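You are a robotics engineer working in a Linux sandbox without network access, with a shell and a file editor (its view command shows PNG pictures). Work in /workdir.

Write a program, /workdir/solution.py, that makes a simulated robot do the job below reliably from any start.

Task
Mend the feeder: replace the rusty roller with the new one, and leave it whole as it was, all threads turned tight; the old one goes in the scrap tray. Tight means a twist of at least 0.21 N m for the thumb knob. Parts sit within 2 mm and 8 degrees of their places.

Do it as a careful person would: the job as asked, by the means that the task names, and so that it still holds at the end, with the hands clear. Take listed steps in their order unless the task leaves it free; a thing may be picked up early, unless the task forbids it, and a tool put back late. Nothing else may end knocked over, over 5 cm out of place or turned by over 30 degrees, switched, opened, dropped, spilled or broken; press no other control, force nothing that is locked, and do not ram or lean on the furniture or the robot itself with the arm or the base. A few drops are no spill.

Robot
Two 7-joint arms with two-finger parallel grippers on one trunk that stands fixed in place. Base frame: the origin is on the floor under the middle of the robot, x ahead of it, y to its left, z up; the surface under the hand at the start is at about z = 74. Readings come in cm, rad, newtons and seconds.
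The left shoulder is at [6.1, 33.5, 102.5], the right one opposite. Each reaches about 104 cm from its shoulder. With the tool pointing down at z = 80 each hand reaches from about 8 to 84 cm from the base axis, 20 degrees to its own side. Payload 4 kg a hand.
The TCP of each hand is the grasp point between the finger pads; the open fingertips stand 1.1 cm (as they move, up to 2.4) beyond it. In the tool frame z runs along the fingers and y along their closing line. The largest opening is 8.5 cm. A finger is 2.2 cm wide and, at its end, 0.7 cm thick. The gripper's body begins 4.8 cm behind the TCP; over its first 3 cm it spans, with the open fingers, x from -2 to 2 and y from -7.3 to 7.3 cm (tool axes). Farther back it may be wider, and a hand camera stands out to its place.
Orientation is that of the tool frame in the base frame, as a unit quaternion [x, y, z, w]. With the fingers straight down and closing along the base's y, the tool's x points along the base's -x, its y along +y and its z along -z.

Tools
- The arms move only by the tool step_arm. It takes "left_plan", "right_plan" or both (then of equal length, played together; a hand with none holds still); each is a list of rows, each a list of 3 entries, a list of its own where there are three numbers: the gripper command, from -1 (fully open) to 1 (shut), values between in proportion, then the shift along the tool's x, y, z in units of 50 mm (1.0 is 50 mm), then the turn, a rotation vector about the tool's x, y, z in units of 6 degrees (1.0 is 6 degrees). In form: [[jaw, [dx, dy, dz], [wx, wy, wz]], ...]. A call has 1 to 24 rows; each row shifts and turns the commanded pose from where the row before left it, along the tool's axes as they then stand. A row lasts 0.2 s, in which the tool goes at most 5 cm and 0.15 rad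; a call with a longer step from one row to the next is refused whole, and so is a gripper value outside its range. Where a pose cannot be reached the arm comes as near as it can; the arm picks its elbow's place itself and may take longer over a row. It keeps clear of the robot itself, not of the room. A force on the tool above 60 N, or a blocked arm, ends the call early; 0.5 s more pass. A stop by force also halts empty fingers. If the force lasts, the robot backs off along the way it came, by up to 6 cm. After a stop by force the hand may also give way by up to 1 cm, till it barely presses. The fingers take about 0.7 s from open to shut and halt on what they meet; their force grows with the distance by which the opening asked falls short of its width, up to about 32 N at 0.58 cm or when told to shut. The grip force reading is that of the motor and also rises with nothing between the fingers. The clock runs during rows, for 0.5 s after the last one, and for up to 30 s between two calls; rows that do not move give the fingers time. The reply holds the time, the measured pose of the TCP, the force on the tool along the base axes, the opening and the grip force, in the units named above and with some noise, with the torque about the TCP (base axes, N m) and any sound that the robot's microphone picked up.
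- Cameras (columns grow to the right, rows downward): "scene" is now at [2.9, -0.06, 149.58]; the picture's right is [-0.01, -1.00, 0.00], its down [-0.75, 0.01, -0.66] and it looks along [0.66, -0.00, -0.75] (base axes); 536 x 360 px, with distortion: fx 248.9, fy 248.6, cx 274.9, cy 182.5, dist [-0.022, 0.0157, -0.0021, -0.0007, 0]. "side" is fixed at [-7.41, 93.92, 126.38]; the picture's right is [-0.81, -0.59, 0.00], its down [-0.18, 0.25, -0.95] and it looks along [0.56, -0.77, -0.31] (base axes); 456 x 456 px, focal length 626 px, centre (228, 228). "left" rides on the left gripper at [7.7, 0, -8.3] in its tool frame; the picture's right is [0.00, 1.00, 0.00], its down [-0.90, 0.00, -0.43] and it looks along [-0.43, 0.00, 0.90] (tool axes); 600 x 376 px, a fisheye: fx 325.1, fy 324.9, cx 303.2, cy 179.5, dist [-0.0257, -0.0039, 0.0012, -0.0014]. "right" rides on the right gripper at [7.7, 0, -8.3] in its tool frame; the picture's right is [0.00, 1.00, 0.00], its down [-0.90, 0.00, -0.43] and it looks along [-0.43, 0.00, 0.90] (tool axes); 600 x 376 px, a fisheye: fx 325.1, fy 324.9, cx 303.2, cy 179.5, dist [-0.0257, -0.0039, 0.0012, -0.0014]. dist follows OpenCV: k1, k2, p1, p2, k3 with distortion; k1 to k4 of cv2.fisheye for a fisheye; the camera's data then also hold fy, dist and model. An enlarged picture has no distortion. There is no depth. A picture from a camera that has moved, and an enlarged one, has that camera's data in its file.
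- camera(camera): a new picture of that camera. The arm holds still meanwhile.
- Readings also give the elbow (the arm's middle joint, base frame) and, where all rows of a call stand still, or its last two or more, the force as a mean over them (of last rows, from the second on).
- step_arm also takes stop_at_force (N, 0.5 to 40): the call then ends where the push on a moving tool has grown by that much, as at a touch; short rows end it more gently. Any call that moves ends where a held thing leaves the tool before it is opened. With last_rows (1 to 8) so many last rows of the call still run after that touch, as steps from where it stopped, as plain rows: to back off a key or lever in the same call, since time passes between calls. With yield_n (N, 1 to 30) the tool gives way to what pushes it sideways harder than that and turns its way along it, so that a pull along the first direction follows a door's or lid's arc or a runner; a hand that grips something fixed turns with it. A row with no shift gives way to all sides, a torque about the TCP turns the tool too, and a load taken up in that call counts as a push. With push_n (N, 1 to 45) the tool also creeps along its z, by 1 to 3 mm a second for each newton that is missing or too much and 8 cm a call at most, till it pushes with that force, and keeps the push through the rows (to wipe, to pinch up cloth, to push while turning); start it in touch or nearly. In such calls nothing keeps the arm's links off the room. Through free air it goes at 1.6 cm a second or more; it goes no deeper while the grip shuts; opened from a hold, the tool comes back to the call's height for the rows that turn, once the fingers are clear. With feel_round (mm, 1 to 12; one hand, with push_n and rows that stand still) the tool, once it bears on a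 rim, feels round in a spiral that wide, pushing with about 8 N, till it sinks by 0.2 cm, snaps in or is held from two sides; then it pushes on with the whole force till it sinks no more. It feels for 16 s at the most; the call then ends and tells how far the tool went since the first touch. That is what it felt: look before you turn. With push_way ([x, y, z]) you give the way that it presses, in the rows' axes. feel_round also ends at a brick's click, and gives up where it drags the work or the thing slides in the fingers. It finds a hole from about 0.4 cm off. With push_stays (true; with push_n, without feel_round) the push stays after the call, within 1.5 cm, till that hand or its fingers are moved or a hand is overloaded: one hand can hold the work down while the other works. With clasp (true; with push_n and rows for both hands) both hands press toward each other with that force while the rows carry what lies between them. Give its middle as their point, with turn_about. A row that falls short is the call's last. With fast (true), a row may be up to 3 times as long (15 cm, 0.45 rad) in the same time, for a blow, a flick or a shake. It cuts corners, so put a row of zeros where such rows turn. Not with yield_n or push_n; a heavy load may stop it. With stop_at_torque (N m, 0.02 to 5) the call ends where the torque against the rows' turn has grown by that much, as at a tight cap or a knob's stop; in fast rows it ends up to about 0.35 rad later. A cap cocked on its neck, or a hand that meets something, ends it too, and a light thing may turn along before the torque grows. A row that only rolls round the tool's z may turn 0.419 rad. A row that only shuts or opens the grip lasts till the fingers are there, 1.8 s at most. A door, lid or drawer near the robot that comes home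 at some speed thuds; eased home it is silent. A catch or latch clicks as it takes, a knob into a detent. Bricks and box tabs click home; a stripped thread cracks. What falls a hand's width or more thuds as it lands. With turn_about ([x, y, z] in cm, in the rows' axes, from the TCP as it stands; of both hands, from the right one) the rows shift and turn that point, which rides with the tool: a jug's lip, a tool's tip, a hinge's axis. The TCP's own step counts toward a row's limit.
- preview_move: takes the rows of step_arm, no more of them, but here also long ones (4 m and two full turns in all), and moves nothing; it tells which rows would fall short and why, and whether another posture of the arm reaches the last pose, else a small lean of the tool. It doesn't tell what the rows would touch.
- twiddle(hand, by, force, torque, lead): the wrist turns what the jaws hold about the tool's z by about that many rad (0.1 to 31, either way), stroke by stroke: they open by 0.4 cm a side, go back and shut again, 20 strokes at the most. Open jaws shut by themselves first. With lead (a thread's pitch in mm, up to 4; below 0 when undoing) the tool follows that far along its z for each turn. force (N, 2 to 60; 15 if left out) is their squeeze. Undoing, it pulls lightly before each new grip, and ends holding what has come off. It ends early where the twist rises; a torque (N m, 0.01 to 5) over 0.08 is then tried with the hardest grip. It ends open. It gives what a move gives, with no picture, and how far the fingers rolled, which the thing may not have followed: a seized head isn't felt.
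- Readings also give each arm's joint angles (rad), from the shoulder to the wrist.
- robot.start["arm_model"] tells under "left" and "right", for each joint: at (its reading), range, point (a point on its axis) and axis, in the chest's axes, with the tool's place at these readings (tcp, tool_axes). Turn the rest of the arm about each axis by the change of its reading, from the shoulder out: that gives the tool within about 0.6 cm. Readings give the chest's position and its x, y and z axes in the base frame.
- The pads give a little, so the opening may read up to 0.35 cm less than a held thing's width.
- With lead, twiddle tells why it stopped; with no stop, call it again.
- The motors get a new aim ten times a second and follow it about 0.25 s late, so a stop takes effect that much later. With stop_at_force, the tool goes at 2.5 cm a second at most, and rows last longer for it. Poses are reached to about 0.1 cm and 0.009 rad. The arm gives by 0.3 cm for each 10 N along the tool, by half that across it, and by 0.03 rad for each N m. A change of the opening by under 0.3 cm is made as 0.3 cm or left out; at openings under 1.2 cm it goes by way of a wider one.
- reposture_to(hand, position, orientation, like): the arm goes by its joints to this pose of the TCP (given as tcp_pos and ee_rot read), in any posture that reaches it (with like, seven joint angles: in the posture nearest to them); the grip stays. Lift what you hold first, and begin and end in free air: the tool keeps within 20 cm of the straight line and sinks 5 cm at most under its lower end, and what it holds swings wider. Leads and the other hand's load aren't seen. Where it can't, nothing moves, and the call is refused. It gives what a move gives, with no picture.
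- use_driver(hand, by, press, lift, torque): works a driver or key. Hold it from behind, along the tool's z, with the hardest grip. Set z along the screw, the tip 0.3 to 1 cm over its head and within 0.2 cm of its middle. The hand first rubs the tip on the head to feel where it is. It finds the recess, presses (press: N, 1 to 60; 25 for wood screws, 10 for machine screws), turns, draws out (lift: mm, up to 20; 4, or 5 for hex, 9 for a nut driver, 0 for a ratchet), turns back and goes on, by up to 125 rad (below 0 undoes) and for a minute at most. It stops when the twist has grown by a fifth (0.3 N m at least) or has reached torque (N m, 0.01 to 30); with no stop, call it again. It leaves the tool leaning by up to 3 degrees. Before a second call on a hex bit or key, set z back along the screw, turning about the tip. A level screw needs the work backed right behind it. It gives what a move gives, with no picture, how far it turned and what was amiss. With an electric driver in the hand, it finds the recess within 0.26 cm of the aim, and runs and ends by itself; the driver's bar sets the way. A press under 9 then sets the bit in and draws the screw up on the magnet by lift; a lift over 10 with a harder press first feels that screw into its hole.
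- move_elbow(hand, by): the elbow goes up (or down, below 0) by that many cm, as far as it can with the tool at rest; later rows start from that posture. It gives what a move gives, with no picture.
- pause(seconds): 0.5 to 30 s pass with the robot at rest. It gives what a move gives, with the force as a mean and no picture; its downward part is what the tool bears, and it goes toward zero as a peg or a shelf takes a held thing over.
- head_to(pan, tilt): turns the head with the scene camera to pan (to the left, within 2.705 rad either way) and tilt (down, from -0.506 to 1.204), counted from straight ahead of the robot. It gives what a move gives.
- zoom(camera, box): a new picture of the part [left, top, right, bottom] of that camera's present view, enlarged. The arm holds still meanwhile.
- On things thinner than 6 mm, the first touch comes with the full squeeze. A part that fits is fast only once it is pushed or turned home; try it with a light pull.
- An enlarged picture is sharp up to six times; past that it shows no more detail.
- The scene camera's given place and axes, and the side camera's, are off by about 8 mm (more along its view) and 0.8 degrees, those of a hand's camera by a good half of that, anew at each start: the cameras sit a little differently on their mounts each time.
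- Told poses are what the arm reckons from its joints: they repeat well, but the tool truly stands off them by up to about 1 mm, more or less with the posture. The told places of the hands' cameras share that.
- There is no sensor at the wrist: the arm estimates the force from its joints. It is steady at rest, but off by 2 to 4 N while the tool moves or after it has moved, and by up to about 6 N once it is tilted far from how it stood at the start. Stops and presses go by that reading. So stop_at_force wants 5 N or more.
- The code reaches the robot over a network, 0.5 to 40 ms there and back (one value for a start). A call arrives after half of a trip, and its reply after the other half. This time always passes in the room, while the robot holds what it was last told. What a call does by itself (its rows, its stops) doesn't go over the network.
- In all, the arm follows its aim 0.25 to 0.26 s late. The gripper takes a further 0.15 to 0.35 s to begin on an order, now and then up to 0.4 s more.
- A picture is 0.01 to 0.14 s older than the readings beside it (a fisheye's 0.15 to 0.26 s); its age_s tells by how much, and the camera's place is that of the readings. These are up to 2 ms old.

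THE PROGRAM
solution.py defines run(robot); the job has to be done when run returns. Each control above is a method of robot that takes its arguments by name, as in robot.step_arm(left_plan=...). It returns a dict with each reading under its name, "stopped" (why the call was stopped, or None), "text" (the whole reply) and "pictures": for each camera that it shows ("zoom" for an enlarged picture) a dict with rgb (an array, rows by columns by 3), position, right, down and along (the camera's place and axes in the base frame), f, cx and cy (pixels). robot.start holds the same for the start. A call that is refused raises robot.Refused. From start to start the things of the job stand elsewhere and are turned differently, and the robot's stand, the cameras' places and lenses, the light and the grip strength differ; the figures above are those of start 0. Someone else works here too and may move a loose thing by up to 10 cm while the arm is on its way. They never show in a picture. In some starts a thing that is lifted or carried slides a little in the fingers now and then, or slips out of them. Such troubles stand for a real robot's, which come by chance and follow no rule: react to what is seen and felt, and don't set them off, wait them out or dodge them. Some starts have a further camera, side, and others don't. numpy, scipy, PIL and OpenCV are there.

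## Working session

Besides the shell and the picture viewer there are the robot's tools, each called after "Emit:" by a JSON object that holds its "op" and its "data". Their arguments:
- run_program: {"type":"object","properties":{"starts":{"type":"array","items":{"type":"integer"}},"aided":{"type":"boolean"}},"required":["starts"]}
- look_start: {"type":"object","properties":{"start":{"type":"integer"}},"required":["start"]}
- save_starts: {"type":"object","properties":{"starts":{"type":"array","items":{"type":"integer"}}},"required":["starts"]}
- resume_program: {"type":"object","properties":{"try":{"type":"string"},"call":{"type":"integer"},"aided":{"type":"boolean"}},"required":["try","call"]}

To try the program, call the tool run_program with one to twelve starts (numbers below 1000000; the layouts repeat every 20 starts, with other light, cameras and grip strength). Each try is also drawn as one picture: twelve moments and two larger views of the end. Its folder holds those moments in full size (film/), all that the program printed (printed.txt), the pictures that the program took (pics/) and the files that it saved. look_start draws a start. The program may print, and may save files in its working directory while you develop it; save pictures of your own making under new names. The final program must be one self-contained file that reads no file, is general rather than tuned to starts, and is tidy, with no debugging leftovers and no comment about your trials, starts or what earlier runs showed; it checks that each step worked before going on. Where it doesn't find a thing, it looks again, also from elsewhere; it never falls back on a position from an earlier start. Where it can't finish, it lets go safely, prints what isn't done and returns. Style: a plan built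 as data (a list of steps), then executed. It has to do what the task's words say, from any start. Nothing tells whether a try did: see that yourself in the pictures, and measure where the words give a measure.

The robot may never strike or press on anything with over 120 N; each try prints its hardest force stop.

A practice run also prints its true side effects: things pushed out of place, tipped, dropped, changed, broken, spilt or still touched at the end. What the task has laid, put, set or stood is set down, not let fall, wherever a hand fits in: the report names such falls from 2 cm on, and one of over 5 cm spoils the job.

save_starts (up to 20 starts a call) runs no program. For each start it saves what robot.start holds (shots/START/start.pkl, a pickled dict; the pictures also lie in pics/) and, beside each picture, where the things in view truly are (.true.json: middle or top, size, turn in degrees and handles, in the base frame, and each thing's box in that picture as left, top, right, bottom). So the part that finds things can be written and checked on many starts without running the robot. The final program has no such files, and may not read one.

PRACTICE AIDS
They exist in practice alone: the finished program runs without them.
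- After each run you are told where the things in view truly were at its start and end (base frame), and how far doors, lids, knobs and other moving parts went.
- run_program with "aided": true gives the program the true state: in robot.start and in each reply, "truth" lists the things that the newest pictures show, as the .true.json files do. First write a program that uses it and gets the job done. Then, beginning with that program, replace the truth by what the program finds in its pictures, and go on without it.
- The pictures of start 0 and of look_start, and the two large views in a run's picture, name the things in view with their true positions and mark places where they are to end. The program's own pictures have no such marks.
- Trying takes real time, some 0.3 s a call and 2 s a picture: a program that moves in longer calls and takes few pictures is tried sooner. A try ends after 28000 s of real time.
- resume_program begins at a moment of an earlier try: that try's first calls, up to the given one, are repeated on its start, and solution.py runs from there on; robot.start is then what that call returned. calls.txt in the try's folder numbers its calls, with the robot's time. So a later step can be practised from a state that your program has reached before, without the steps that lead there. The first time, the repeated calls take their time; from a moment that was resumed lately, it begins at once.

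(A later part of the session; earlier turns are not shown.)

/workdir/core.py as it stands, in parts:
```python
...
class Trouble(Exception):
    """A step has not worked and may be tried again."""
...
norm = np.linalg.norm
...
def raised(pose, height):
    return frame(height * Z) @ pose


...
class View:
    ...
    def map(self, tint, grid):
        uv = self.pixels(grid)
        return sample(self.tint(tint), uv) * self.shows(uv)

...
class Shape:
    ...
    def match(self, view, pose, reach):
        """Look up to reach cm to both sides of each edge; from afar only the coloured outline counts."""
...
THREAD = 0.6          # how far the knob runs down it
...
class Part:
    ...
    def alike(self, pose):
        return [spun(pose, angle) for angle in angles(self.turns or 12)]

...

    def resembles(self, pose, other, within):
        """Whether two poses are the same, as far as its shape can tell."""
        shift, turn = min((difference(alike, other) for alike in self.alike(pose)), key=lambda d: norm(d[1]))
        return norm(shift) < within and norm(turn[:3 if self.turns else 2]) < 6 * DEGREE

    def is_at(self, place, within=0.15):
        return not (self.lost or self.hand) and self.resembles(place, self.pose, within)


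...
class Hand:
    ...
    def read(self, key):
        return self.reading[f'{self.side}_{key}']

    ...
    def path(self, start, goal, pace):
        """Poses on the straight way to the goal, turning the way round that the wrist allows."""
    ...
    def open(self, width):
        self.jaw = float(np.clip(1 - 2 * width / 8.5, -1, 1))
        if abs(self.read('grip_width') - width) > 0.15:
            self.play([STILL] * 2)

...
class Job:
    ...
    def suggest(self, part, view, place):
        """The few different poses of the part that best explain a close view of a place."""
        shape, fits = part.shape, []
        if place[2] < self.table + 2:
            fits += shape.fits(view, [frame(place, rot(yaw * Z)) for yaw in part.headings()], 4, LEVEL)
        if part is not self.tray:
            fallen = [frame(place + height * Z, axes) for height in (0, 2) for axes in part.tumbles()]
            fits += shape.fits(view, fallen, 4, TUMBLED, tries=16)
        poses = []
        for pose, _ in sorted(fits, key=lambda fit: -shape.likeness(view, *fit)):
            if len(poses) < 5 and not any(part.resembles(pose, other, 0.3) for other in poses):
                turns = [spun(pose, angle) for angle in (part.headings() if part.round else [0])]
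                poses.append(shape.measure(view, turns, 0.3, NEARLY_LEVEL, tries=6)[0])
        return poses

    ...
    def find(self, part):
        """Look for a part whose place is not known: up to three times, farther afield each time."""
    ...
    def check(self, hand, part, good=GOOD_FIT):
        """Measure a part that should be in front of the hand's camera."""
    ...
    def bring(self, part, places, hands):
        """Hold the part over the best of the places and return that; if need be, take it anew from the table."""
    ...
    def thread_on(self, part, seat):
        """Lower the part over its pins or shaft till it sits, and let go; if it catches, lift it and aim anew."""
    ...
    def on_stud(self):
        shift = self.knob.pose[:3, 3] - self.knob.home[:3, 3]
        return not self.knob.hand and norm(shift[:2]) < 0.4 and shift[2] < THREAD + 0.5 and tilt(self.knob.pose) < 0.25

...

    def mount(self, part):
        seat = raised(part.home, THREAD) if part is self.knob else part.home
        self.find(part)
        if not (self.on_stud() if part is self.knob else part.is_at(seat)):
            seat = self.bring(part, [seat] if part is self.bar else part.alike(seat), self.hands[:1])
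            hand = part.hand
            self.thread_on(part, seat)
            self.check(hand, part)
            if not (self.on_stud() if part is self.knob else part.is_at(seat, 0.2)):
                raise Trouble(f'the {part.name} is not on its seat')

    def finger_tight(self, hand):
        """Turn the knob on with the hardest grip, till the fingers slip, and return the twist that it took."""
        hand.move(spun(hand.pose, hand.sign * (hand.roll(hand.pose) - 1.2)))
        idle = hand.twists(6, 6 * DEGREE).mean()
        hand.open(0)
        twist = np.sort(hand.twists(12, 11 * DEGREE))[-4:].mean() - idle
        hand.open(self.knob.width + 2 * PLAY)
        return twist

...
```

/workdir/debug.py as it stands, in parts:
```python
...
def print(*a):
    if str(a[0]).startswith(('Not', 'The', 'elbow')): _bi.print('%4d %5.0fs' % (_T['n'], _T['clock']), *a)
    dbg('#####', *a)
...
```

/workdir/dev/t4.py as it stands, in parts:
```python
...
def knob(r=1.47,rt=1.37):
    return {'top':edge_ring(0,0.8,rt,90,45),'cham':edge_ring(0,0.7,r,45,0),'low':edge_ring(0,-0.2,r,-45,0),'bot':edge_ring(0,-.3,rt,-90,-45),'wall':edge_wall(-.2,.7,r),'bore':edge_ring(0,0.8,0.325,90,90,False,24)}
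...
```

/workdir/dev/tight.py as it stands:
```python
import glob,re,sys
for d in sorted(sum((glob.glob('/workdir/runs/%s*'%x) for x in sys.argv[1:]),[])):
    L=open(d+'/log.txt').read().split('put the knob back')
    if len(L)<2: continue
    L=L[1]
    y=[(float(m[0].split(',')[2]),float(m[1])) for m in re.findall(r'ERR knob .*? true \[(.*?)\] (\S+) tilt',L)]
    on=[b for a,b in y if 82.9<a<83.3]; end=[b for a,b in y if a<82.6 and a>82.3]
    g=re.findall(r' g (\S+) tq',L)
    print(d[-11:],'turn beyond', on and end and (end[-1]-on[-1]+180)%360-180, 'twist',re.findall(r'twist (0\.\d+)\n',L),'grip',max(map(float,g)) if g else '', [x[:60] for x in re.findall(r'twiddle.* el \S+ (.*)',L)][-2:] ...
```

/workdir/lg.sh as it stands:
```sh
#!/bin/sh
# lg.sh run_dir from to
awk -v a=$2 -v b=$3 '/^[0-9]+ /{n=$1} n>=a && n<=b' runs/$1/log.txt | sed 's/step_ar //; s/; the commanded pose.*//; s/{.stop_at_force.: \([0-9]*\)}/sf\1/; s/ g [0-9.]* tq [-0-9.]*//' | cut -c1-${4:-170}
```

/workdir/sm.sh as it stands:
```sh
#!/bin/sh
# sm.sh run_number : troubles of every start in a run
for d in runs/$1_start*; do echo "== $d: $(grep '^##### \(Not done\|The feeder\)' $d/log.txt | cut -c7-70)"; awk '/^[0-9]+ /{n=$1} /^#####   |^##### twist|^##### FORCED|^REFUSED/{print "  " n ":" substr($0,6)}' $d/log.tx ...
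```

```bash
cd /workdir && cp core.py dev/core_v6.py && ./sm.sh 031 | grep -v "took a twist" | cut -c1-120; cat > dev/heights.py <<'E'
import sys,re,glob,os
for d in sorted(sum((glob.glob('/workdir/runs/%s_start*'%n) for n in sys.argv[1:]),[])):
    out=[];home=None;g=None
    for l in open(d+'/log.txt'):
        m=re.match(r'\s+feeder \[\s*\S+\s+\S+\s+([\d.]+)',l)
        if m: home=float(m.group(1))+1.2-0.48+2.42
        if "'push_n': 4" in l or "twiddle" in l:
            z=float(re.search(r'\} \[\s*\S+\s+\S+\s+([\d.]+)',l).group(1))
            r=re.search(r'rolled: ([-\d.]+)',l)
            out.append('%.2f'%(z-home)+('(%.0f%s)'%(float(r.group(1)),'*' if 'twist at' in l or 'come off' in l else '') if r else ''))
        if l.startswith('     grip [') and g is None:
            g=l.split(']')[0].split()[-1]; out.append('grip '+g+' |')
        if l.startswith('##### twist'): out.append('T'+l.split()[-1])
    print(os.path.basename(d),' '.join(out))
E
python3 dev/heights.py 031; python3 dev/tight.py 031
```

```text
== runs/031_start119: The feeder is mended.
  123:   the new roller is not on its seat
  223: twist 0.46
== runs/031_start127: The feeder is mended.
  104:   the fingers have missed the new roller
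  199: twist 0.40
== runs/031_start128: The feeder is mended.
  82:   the rusty roller has slipped out of the fingers
  212: twist 0.41
== runs/031_start129: The feeder is mended.
  183: twist 0.26
== runs/031_start130: The feeder is mended.
  186: twist 0.30
== runs/031_start131: The feeder is mended.
  188: twist 0.47
== runs/031_start132: The feeder is mended.
  182: twist 0.48
== runs/031_start133: The feeder is mended.
  183: twist 0.34
031_start119 0.18(-11) 0.29(-13) 0.56(-13) 1.06(-3*) grip 1.9 | 0.59 0.74(18) 0.50(16) 0.15(4*) T0.46
031_start127 0.44(-14) 0.61(-13) 1.30(-13*) grip 2.01 | 0.63 0.31(18) 0.04(16) 0.09(4*) T0.40
031_start128 0.34(-14) 0.45(-13) 1.18(-13*) grip 1.95 | 0.62 0.41(17) 0.09(16) 0.06(4*) T0.41
031_start129 0.36(-15) 0.53(-13) 1.23(-13*) grip 2.01 | 0.63 0.39(18) 0.07(16) 0.10(4*) T0.26
031_start130 0.48(-15) 0.59(-13) 1.20(-13*) grip 2.01 | 0.63 0.33(18) 0.17(13) 0.01(7*) T0.30
031_start131 0.25(-15) 0.51(-13) 1.18(-13*) grip 1.85 | 0.65 0.59(18) 0.16(16) 0.08(4*) T0.47
031_start132 0.40(-15) 0.43(-13) 1.26(-13*) grip 2.03 | 0.59 0.27(18) 0.14(13) 0.08(7*) T0.48
031_start133 0.41(-15) 0.53(-13) 1.08(-13*) grip 1.95 | 0.57 0.41(18) 0.22(13) 0.07(7*) T0.34
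31_start119 turn beyond -22.0 twist ['0.46'] grip 36.2 [" ['fingers rolled: 15.708', 'strokes: 6']", "the twist at the wrist rose to the torque asked for ['finger"]
31_start127 turn beyond -30.0 twist ['0.40'] grip 42.3 [" ['fingers rolled: 15.708', 'strokes: 6']", "the twist at the wrist rose to the torque asked for ['finger"]
31_start128 turn beyond -21.0 twist ['0.41'] grip 40.3 [" ['fingers rolled: 15.708', 'strokes: 6']", "the twist at the wrist rose to the torque asked for ['finger"]
31_start129 turn beyond -19.0 twist ['0.26'] grip 32.4 [" ['fingers rolled: 15.708', 'strokes: 6']", "the twist at the wrist rose to the torque asked for ['finger"]
31_start130 turn beyond -21.0 twist ['0.30'] grip 40.5 [" ['fingers rolled: 12.566', 'strokes: 5']", "the twist at the wrist rose to the torque asked for ['finger"]
31_start131 turn beyond -23.0 twist ['0.47'] grip 45.3 [" ['fingers rolled: 15.708', 'strokes: 6']", "the twist at the wrist rose to the torque asked for ['finger"]
31_start132 turn beyond -21.0 twist ['0.48'] grip 36.4 [" ['fingers rolled: 12.566', 'strokes: 5']", "the twist at the wrist rose to the torque asked for ['finger"]
31_start133 turn beyond -22.0 twist ['0.34'] grip 35.4 [" ['fingers rolled: 12.566', 'strokes: 5']", "the twist at the wrist rose to the torque asked for ['finger"]
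```

```bash
cd /workdir && ./lg.sh 031_start119 108 150 190; echo ------; ./lg.sh 031_start127 100 110 190
```

```text
108 415s r 16  [ 75.06 -19.96  81.42] yaw -123.4 [12.2 -8.2] F [-0.8, -1.4, 1.2] w 3.17 j7 0.9 el -34  
109 416s r 2  [ 75.05 -19.95  81.42] yaw -123.4 [12.3 -8.1] F [-0.7, -1.3, 1.2] w 4.67 j7 0.9 el -34  
110 zoom right
     fit grey 3 q 0.81 [ 75.31 -19.68  74.73] yaw 146.9 tilt 0.1
     ERR new roller [ 0.13 -0.05  0.15] yaw -0.1 true [75.2, -19.6, 74.7] 57.0 tilt 0
111 419s r 12 sf8 [ 75.08 -19.98  76.85] yaw -123.4 [12.3 -8.1] F [1.9, -0.9, 2.4] w 4.67 j7 0.9 el -34  
112 421s r 2  [ 75.11 -19.97  76.94] yaw -123.1 [12.2 -8. ] F [1.9, -1.3, 0.6] w 4.0 j7 0.9 el -34  
113 423s r 6  [ 75.13 -19.97  79.25] yaw -123.1 [12.2 -8. ] F [0.6, -0.1, -1.5] w 4.0 j7 0.9 el -34  
114 424s r 6  [ 75.06 -19.98  81.45] yaw -123.1 [12.3 -8.1] F [0.8, 0.3, -0.8] w 4.0 j7 0.9 el -34  
115 zoom right
     fit grey 1 q 0.78 [ 75.28 -19.77  79.18] yaw 146.8 tilt 0.6
     grip [-0.29  0.07  2.27] axis [14.1  0.1] yaw -89.9
     ERR new roller [ 0.08 -0.07 -0.02] yaw -0.2 true [75.2, -19.7, 79.2] 57.0 tilt 0
116 428s r 15  [61.48 -1.22 86.99] yaw -90.5 [14.1  0.1] F [1.2, 0.1, -0.3] w 4.0 j7 1.0 el -26  
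117 zoom right
     fit grey 1 q 0.81 [61.55 -0.97 84.8 ] yaw 179.4 tilt 0.6
     grip [-0.29  0.07  2.18] axis [13.5  0.1] yaw -89.9
     ERR new roller [ 0.15 -0.07  0.  ] yaw -0.6 true [61.4, -0.9, 84.8] 90.0 tilt 1
118 430s r 4  [61.37 -1.22 85.19] yaw -90.0 [13.7 -0.2] F [0.4, -0.5, -1.4] w 4.0 j7 1.0 el -26  
119 435s r 24 sf8 [61.36 -1.28 82.47] yaw -90.2 [13.6 -0.3] F [1.1, -0.7, 1.2] w 4.0 j7 1.0 el -26  
120 436s r 2 sf8 [61.4  -1.28 82.31] yaw -90.2 [13.7 -0.3] F [1.0, -0.8, 3.2] w 4.0 j7 1.1 el -26  
121 437s r 2  [61.38 -1.28 82.24] yaw -90.2 [13.7 -0.3] F [1.6, 0.4, 1.6] w 4.8 j7 1.1 el -26  
122 440s r 8  [61.35 -1.29 86.67] yaw -90.0 [13.7 -0.2] F [-0.1, -1.2, 1.6] w 4.8 j7 1.0 el -26  
123 zoom right
     fit grey 3 q 0.79 [61.47 -1.04 80.05] yaw 179.5 tilt 1.1
     ERR new roller [ 0.17 -0.04 -0.05] yaw -0.5 true [61.3, -1.0, 80.1] 90.0 tilt 0
#####   the new roller is not on its seat
124 441s r 6  [61.35 -1.29 90.3 ] yaw -90.0 [13.8 -0.3] F [-0.9, -0.6, -0.5] w 4.8 j7 1.0 el -26  
     ERR new roller [ 0.17 -0.04 -0.05] yaw -0.5 true [61.3, -1.0, 80.1] 90.0 tilt 0
     ERR new roller [ 0.17 -0.04 -0.05] yaw -0.5 true [61.3, -1.0, 80.1] 90.0 tilt 0
     best_grip 4 ('right', array([0.  , 0.  , 1.89]), array([ 0.,  0., -1.]))
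125 444s r 11  [61.52 -1.06 86.34] yaw -60.9 [0.6 0.8] F [1.8, -1.1, 1.2] w 4.8 j7 1.4 el -21  
126 zoom right
     fit grey 3 q 0.79 [61.49 -1.02 80.13] yaw 179.7 tilt 1.2
     ERR new roller [ 0.19 -0.02  0.03] yaw -0.3 true [61.3, -1.0, 80.1] 90.0 tilt 0
127 447s r 12 sf8 [61.46 -1.04 81.99] yaw -60.4 [1.2 0.5] F [0.9, -1.1, 0.7] w 4.8 j7 1.4 el -21  
128 449s r 2  [61.43 -1.05 82.08] yaw -60.2 [1.1 0.5] F [1.6, -2.1, 1.7] w 3.97 j7 1.4 el -21  
129 451s r 6  [61.42 -1.09 84.37] yaw -60.2 [1.2 0.4] F [-0.2, -0.9, 0.6] w 3.97 j7 1.4 el -21  
130 453s r 6  [61.46 -1.06 86.54] yaw -60.2 [1.2 0.4] F [0.5, 0.1, 0.4] w 3.97 j7 1.4 el -21  
131 zoom right
     fit grey 1 q 0.77 [61.54 -1.04 84.58] yaw 179.6 tilt 0.5
     grip [-0.07  0.07  1.95] axis [0.7 0.5] yaw -59.8
     ERR new roller [ 0.14 -0.04  0.08] yaw -0.4 true [61.4, -1.0, 84.5] 90.0 tilt 0
132 455s r 6  [61.36 -0.98 86.68] yaw -60.2 [1.2 0.1] F [0.8, -0.9, 0.3] w 3.97 j7 1.4 el -22  
133 zoom right
     fit grey 1 q 0.78 [61.44 -0.96 84.73] yaw 179.6 tilt 0.2
     grip [-0.06  0.06  1.95] axis [0.9 0.5] yaw -59.7
     ERR new roller [ 0.14 -0.06  0.03] yaw -0.4 true [61.3, -0.9, 84.7] 90.0 tilt 1
134 456s r 4  [61.37 -1.   84.81] yaw -60.3 [ 0.8 -0. ] F [1.0, -1.6, -0.4] w 3.97 j7 1.4 el -21  
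135 462s r 24 sf8 [61.42 -1.05 82.09] yaw -59.7 [ 0.9 -0. ] F [-0.4, -3.3, 2.0] w 3.97 j7 1.4 el -21  
136 463s r 2  [61.38 -0.9  81.96] yaw -59.7 [ 0.9 -0. ] F [-0.2, -0.9, 0.4] w 4.77 j7 1.4 el -21  
137 465s r 8  [61.38 -0.95 86.47] yaw -59.7 [ 0.9 -0. ] F [-0.7, 0.1, 1.1] w 4.77 j7 1.4 el -21  
138 zoom right
     fit grey 3 q 0.78 [61.47 -1.   80.09] yaw 179.6 tilt 1.1
     ERR new roller [ 0.17 -0.1  -0.01] yaw -0.4 true [61.3, -0.9, 80.1] 90.0 tilt 0
##### put the bar back
     ERR bar [ 0.18 -0.01  0.15] yaw -1.0 true [45.7, 7.0, 74.4] -29.0 tilt 0
     ERR bar [ 0.18 -0.01  0.15] yaw -1.0 true [45.7, 7.0, 74.4] -29.0 tilt 0
     best_grip 1 ('right', array([0.  , 0.  , 2.19]), array([ 0.,  0., -1.]))
139 468s r 12  [45.86  7.01 81.32] yaw -30.1 [0.  0.1] F [1.5, 1.3, 1.5] w 4.77 j7 1.5 el -17  
140 470s r 2  [45.87  7.01 81.32] yaw -30.1 [0.  0.1] F [1.5, 1.3, 1.5] w 3.07 j7 1.5 el -17  
141 zoom right
     fit yellow 3 q 0.92 [45.92  6.96 74.46] yaw -30.0 tilt 0.2
     ERR bar [ 0.18 -0.02  0.15] yaw -1.0 true [45.7, 7.0, 74.4] -29.0 tilt 0
142 473s r 12 sf8 [45.88  6.97 76.68] yaw -29.5 [0.  0.1] F [0.8, 0.0, 0.2] w 3.07 j7 1.5 el -16  
143 474s r 2  [45.88  6.98 76.71] yaw -29.5 [0.  0.1] F [1.3, 0.3, 0.9] w 2.4 j7 1.5 el -16  
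144 476s r 6  [45.88  6.93 78.99] yaw -29.5 [0.1 0.2] F [1.5, 0.1, -1.6] w 2.4 j7 1.5 el -17  
145 478s r 6  [45.86  6.95 81.29] yaw -29.5 [0.1 0.2] F [0.5, -0.6, -1.1] w 2.4 j7 1.5 el -17  
146 zoom right
     fit yellow 1 q 0.88 [45.91  6.92 79.01] yaw -29.9 tilt 0.0
     grip [-0.06  0.    2.28] axis [ 0.3 -0. ] yaw -179.6
     ERR bar [ 0.21 -0.08  0.01] yaw -0.9 true [45.7, 7.0, 79.0] -29.0 tilt 0
147 481s r 14  [61.35 -0.98 88.24] yaw -90.2 [ 0.4 -0.1] F [0.5, -0.6, -0.5] w 2.4 j7 0.9 el -20  
148 zoom right
     fit yellow 1 q 0.88 [61.45 -0.97 86.  ] yaw -90.5 tilt 0.4
     grip [-0.01  0.09  2.24] axis [ 0. -0.] yaw -179.7
     ERR bar [ 0.15 -0.07  0.1 ] yaw -0.5 true [61.3, -0.9, 85.9] -90.0 tilt 0
149 482s r 4  [61.48 -0.88 86.23] yaw -90.2 [-0.1 -0.1] F [1.0, -0.5, -1.1] w 2.4 j7 0.9 el -19  
150 483s r 2  [61.44 -1.01 86.16] yaw -90.2 [-0.1 -0.2] F [-0.6, 0.1, -0.2] w 2.4 j7 0.9 el -20  
------
100 zoom right
     suggest 3.2s
     REC new roller True s 0.84 [ 56.49 -27.36  74.52] yaw -23.1 tilt 0.5 | true ([56.4, -27.4, 74.7], -23.0, 0, 100)
     ERR new roller [ 0.12  0.03 -0.04] yaw -0.1 true [56.4, -27.4, 74.7] -23.0 tilt 0
     ERR new roller [ 0.12  0.03 -0.04] yaw -0.1 true [56.4, -27.4, 74.7] -23.0 tilt 0
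     best_grip 4 ('right', array([0.  , 0.  , 1.89]), array([ 0.,  0., -1.]))
101 398s r 20  [ 56.53 -27.39  81.03] yaw -83.4 [-0.2 -0. ] F [-0.3, 1.1, 0.8] w 4.76 j7 1.5 el -32  
102 zoom right
     fit grey 3 q 0.84 [ 56.51 -27.38  74.59] yaw -23.5 tilt 0.1
     ERR new roller [ 0.1   0.06 -0.04] yaw -0.5 true [56.4, -27.4, 74.7] -23.0 tilt 0
103 401s r 12 sf8 [ 56.43 -27.34  76.53] yaw -83.4 [-0.2 -0. ] F [1.1, -1.1, 3.6] w 4.76 j7 1.5 el -32  
104 402s r 2  [ 56.43 -27.34  76.55] yaw -83.4 [-0.2 -0. ] F [1.1, -1.1, 3.7] w 0.0 j7 1.5 el -32  
#####   the fingers have missed the new roller
105 404s r 2  [ 56.43 -27.34  76.55] yaw -83.4 [-0.2 -0. ] F [1.0, -1.1, 3.6] w 0.8 j7 1.5 el -32  
106 405s r 6  [ 56.5  -27.33  80.02] yaw -83.4 [-0.2 -0. ] F [1.2, -0.2, 0.8] w 0.8 j7 1.5 el -33  
107 408s r 13  [ 44.41 -34.8   96.98] yaw -90.0 [0.3 0.2] F [0.9, 0.4, 0.2] w 0.8 j7 1.6 el -36  
108 zoom scene
     spots new roller [array([ 64. , -29.2,  74.7]), array([ 77. , -52. ,  74.7]), array([ 60.2, -46.5,  74.7])]
109 414s r 24  [ 63.13 -27.24  85.71] yaw 92.4 [-0.1  0.1] F [-1.7, -1.8, 0.6] w 0.8 j7 -1.3 el -22  
110 416s r 6  [ 64.72 -26.56  84.71] yaw 77.1 [-0.1  0.1] F [-2.4, -0.5, 1.1] w 0.8 j7 -1.6 el -21  
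```

```bash
cd /workdir && python3 - <<'E'
import re,glob,numpy as np
res={'red':[], 'grey':[], 'yellow':[]}
for d in sorted(glob.glob('runs/02[3-6]_start*')+glob.glob('runs/03[01]_start*')):
    L=open(d+'/log.txt').read().split('\n'); home=None; last={}
    for l in L:
        m=re.match(r'\s+feeder \[\s*(\S+)\s+(\S+)\s+([\d.]+)\s*\] yaw (\S+)',l)
        if m: home=np.array(list(map(float,m.groups()[:3]))); yaw=np.radians(float(m.group(4)))
        m=re.match(r'\s+fit (\w+) \d+ q \S+ \[\s*(\S+)\s+(\S+)\s+([\d.]+)\s*\]',l)
        if m: last[m.group(1)]=np.array(list(map(float,m.groups()[1:])))
        if l.startswith('##### put the bar back'): res['grey'].append(last['grey']-home-[0,0,-1.2])
        if l.startswith('##### put the knob back'): res['yellow'].append(last['yellow']-home)
        if l.startswith('##### take the hands'): res['red'].append(last['red']-home-[4.8*np.cos(yaw),4.8*np.sin(yaw),1.2])
for k,v in res.items():
    v=np.array(v); print(k,len(v),'mean',v.mean(0).round(2),'sd',v.std(0).round(2),'largest',np.sort(np.linalg.norm(v,axis=1))[-5:].round(2))
E
grep -n "is_at" core.py
```

```text
red 46 mean [ 0.03 -0.02  0.11] sd [0.04 0.03 0.04] largest [0.18 0.18 0.19 0.19 0.19]
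grey 50 mean [ 0.04 -0.94 -0.16] sd [1.25 3.58 0.21] largest [ 0.18  0.19 14.91 15.56 17.34]
yellow 50 mean [-0.3   0.2   0.11] sd [2.22 1.38 0.94] largest [ 0.08  0.1   4.45  4.46 18.8 ]
565:    def is_at(self, place, within=0.15):
1363:        if not (self.on_stud() if part is self.knob else part.is_at(seat)):
1368:            if not (self.on_stud() if part is self.knob else part.is_at(seat, 0.2)):
1395:        if not knob.is_at(knob.home, 0.3):
```

```bash
cd /workdir && python3 - <<'E'
s=open('core.py').read()
def rep(old,new):
    global s
    assert s.count(old)==1,old
    s=s.replace(old,new)
rep('''    def resembles(self, pose, other, within):''','''    def resembles(self, pose, other):''')
rep('''        return norm(shift) < within and norm(''','''        return norm(shift) < 0.3 and norm(''')
rep('''    def is_at(self, place, within=0.15):
        return not (self.lost or self.hand) and self.resembles(place, self.pose, within)''','''    def is_at(self, place):
        return not (self.lost or self.hand) and self.resembles(place, self.pose)''')
rep("part.resembles(pose, other, 0.3)","part.resembles(pose, other)")
rep("knob.is_at(knob.home, 0.3)","knob.is_at(knob.home)")
old=s[s.index("    def mount(self, part):"):s.index("    def finger_tight(self, hand):")]
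rep(old,'''    def is_mounted(self, part):
        return self.on_stud() if part is self.knob else part.is_at(part.home)

    def mount(self, part):
        self.find(part)
        if self.is_mounted(part):
            return
        seat = raised(part.home, THREAD) if part is self.knob else part.home
        seat = self.bring(part, [seat] if part is self.bar else part.alike(seat), self.hands[:1])
        hand = part.hand
        self.thread_on(part, seat)
        self.check(hand, part)
        if not self.is_mounted(part):
            raise Trouble(f'the {part.name} is not on its seat')

''')
open('core.py','w').write(s)
E
awk 'length>120' core.py; grep -n "resembles\|is_at" core.py; cp core.py solution.py && python3 -m py_compile solution.py && md5sum solution.py; sed -n 1225,1445p core.py
```

```text
560:    def resembles(self, pose, other):
565:    def is_at(self, place):
566:        return not (self.lost or self.hand) and self.resembles(place, self.pose)
944:            if len(poses) < 5 and not any(part.resembles(pose, other) for other in poses):
1361:        return self.on_stud() if part is self.knob else part.is_at(part.home)
1399:        if not knob.is_at(knob.home):
6a2f152c2bb6f59c577679eff4275932  solution.py
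        for part in self.parts:
            part.home = mounted @ frame(part.seat)
        for part in (self.knob, self.bar, self.rusty):
            part.pose, part.lost = part.home, False

    def feel_knob(self, hand):
        """How much higher than believed the knob's top is, by a touch with shut fingers."""
        top = frame(self.knob.home[:3, 3] + (self.knob.half[2] + FINGERTIP) * Z, hand_axes(yaw_and_lean(hand.pose)[0]))
        self.travel(hand, raised(top, 4))
        hand.open(0)
        hand.move(raised(top, 2.2), pace=1.0)
        touched = hand.move(raised(top, -2.2), pace=0.08, stop_at_force=5)
        error = hand.pose[2, 3] - top[2, 3]
        hand.move(raised(top, 4), pace=1.0)
        if not touched:
            raise Trouble('the knob was not felt')
        return error + 0.03

    def find_feeder(self, hand):
        """Views of the bar on the feeder, its fits in them, and roughly its pose."""
        for overview in self.overviews(self.bar):
            for _, spot in find_spots(overview, self.bar, self.table + BAR_HEIGHT, lambda grid: True):
                views, poses, mounted = self.view_bar(hand, spot)
                if len(views) >= 3:
                    return views, poses, mounted
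        raise Missing('the feeder was not found')

    def survey(self):
        """Find the feeder, calibrate the cameras on its bar, and see where the table is bare."""
        right, left = self.hands
        for hand in self.hands:
            hand.open(8.5)
        scene = self.scene()
        self.leaflets = find_leaflets(scene, self.table)
        views, poses, mounted = self.find_feeder(right)
        self.place_feeder(calibrate(BAR_BESIDE_KNOB, views, poses, mounted, 1.0)[1])
        felt = raised(self.bar.home, self.feel_knob(right))
        right.mount, mounted = calibrate(BAR_BESIDE_KNOB, views, poses, felt, 1e-3)
        self.place_feeder(mounted)

        views, poses, _ = self.view_bar(left, mounted)
        if len(views) >= 3:
            left.mount = calibrate(BAR_BESIDE_KNOB, views, poses, mounted, 1e-3)[0]

        seen = self.bar.shape.slide(scene, [mounted], 4)[0]
        self.scene_mount[:3] += (mounted[:3, 3] - seen[:3, 3]) @ scene.pose[:3, :3]
        scene = self.scene()
        self.leaflets = find_leaflets(scene, self.table)
        bare = np.uint8(scene.map('wood', plane(*WORK_AREA, self.table)) > 0.5)
        bare = cv2.morphologyEx(bare, cv2.MORPH_CLOSE, np.ones((4, 4)), borderValue=0)
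        self.room = cv2.distanceTransform(bare, cv2.DIST_L2, 5) * 0.25

    def turning_pose(self, yaw):
        """The tool on the stud's axis, with the fingers level with the knob."""
        return frame(self.knob.home[:3, 3] + (max(self.run_up, 0.1) + KNOB_GRIP) * Z, hand_axes(yaw))

    def grip_on_stud(self):
        """Bring a hand round the knob to turn it, and return that hand."""
        knob, hand = self.knob, self.hands[0]
        goals = np.array([self.turning_pose(yaw) for yaw in angles(24)])
        goal = goals[self.effort(hand, goals, knob.width + 2 * PLAY, knob).argmin()]
        self.travel(hand, raised(goal, HOVER))
        hand.open(knob.width + 2 * PLAY)
        self.check(hand, knob)
        if not self.on_stud():
            raise Trouble('the knob is not on its stud')
        if hand.move(goal, pace=0.4, stop_at_force=8) and hand.pose[2, 3] > goal[2, 3] + 0.25:
            raise Trouble('the fingers met something on their way to the knob')
        hand.settle(goal)
        return hand

    def on_stud(self):
        shift = self.knob.pose[:3, 3] - self.knob.home[:3, 3]
        return not self.knob.hand and norm(shift[:2]) < 0.4 and shift[2] < THREAD + 0.5 and tilt(self.knob.pose) < 0.25

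    def turn_knob(self, hand, way, torque):
        """Screw the knob on (way 1) or off (way -1) for a while, and tell why that ended, if it ended early."""
        ended = hand.call('twiddle', hand=hand.side, by=25 * way, lead=PITCH * way, force=20, torque=torque) or ''
        self.run_up = np.clip(self.run_up - hand.reading['fingers rolled'] / (2 * np.pi) * PITCH / 10, 0, THREAD)
        if 'come off' not in ended:
            goal = self.turning_pose(yaw_and_lean(hand.pose)[0])
            hand.open(self.knob.width + 2 * PLAY)
            if not hand.move(goal, pace=0.1, stop_at_force=8):
                hand.settle(goal)
        return ended

    def unscrew(self, knob):
        self.find(knob)
        if self.undone or not self.on_stud():
            return
        hand = self.grip_on_stud()
        for _ in range(6):
            if 'come off' in self.turn_knob(hand, -1, 0.6):
                self.undone, self.run_up = True, THREAD
                knob.pose = raised(knob.pose, hand.pose[2, 3] - KNOB_GRIP - knob.pose[2, 3])
                hand.hold(knob)
                hand.play([STILL])
                return self.lift(knob)
        raise Trouble('the knob does not come off')

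    def put_aside(self, part):
        self.find(part)
        place = self.bring(part, self.spare_places(part, tilts=[0]), self.hands)
        hand = part.hand
        self.set_down(part, place)
        self.check(hand, part)

    def note_shaft(self, roller):
        """The old roller's square hole shows how the shaft is turned."""
        hand = self.look(roller.home[:3, 3], 15, self.hands[:1])
        view = hand.zoom(roller.home[:3, 3], 3.5)
        pose, quality = roller.shape.measure(view, [spun(roller.home, a) for a in roller.headings()], 0.5, LEVEL)
        if quality < GOOD_FIT or norm(pose[:3, 3] - roller.home[:3, 3]) > 0.3:
            raise Trouble('the rusty roller is not seen on its shaft')
        roller.pose = self.new.home = frame(roller.home[:3, 3], rot(heading(pose[:3, 0]) * Z))

    def in_tray(self, part):
        inside = abs(carry(inverse(self.tray.pose), part.pose[:3, 3])) < self.tray.half - (1.5, 1.5, 0)
        return not part.hand and inside.all()

    def scrap(self, part):
        self.tray.lost |= part.lost
        self.find(self.tray)
        self.find(part)
        floor = self.tray.pose[:3, 3] * [1, 1, 0] + (self.table + TRAY_FLOOR + part.half[2]) * Z
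        places = [frame(floor, rot(yaw * Z)) for yaw in angles(24)]
        if self.in_tray(part) and self.best_grip(part, self.spare_places(part), self.hands)[0] is None:
            return
        place = self.bring(part, places, self.hands)
        hand = part.hand
        self.check(hand, self.tray, good=0.3)
        place[:2, 3] = self.tray.pose[:2, 3]
        self.set_down(part, place)
        self.check(hand, part, good=0.35)

    def is_mounted(self, part):
        return self.on_stud() if part is self.knob else part.is_at(part.home)

    def mount(self, part):
        self.find(part)
        if self.is_mounted(part):
            return
        seat = raised(part.home, THREAD) if part is self.knob else part.home
        seat = self.bring(part, [seat] if part is self.bar else part.alike(seat), self.hands[:1])
        hand = part.hand
        self.thread_on(part, seat)
        self.check(hand, part)
        if not self.is_mounted(part):
            raise Trouble(f'the {part.name} is not on its seat')

    def finger_tight(self, hand):
        """Turn the knob on with the hardest grip, till the fingers slip, and return the twist that it took."""
        hand.move(spun(hand.pose, hand.sign * (hand.roll(hand.pose) - 1.2)))
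        idle = hand.twists(6, 6 * DEGREE).mean()
        hand.open(0)
        twist = np.sort(hand.twists(12, 11 * DEGREE))[-4:].mean() - idle
        hand.open(self.knob.width + 2 * PLAY)
        return twist

    def tighten(self, knob):
        self.mount(knob)
        hand = self.grip_on_stud()
        hand.open(0)
        hand.play([STILL] * 4, push_n=4)
        for _ in range(7):
            twist = self.finger_tight(hand) if self.turn_knob(hand, 1, 0.3) else 0.0
            if twist > TIGHT:
                break
        else:
            raise Trouble('the knob does not come tight')
        print(f'  the knob took a twist of about {twist:.2f} N m')
        knob.pose = knob.home
        hand.move(raised(hand.pose, HOVER), pace=1.0, rest=3)
        self.check(hand, knob)
        if not knob.is_at(knob.home):
            raise Trouble('the knob has not come down on the bar')

    def withdraw(self):
        for hand in self.hands:
            if not hand.parked:
                self.park(hand)

    # ---- when a step goes wrong

    def back_off(self):
        """Lift any hand that is down among the things."""
        for hand in self.hands:
            if hand.parked:
                continue
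            if not hand.part:
                hand.loosen()
            if self.gaps(hand.pose[None], hand.outline(), *self.hands).min() < 3:
                hand.move(backed(hand.pose, 3.5), pace=0.6)

    def give_up(self):
        for part in self.parts:
            if part.hand:
                self.put_on_table(part)
        self.withdraw()


Step = namedtuple('Step', 'text action part')

PLAN = [
    Step('find the feeder', Job.survey, None),
    Step('find the scrap tray', Job.find, 'tray'),
    Step('unscrew the knob', Job.unscrew, 'knob'),
    Step('put the knob aside', Job.put_aside, 'knob'),
    Step('put the bar aside', Job.put_aside, 'bar'),
    Step('see how the shaft is turned', Job.note_shaft, 'rusty'),
    Step('put the rusty roller in the scrap tray', Job.scrap, 'rusty'),
    Step('put the new roller on the shaft', Job.mount, 'new'),
    Step('put the bar back', Job.mount, 'bar'),
    Step('put the knob back and turn it tight', Job.tighten, 'knob'),
    Step('take the hands away', Job.withdraw, None),
]
TRIES = 10


def attempt(job, action, *arguments, tries=TRIES):
    """Carry out an action, starting it over after each trouble; tell whether it got done."""
```

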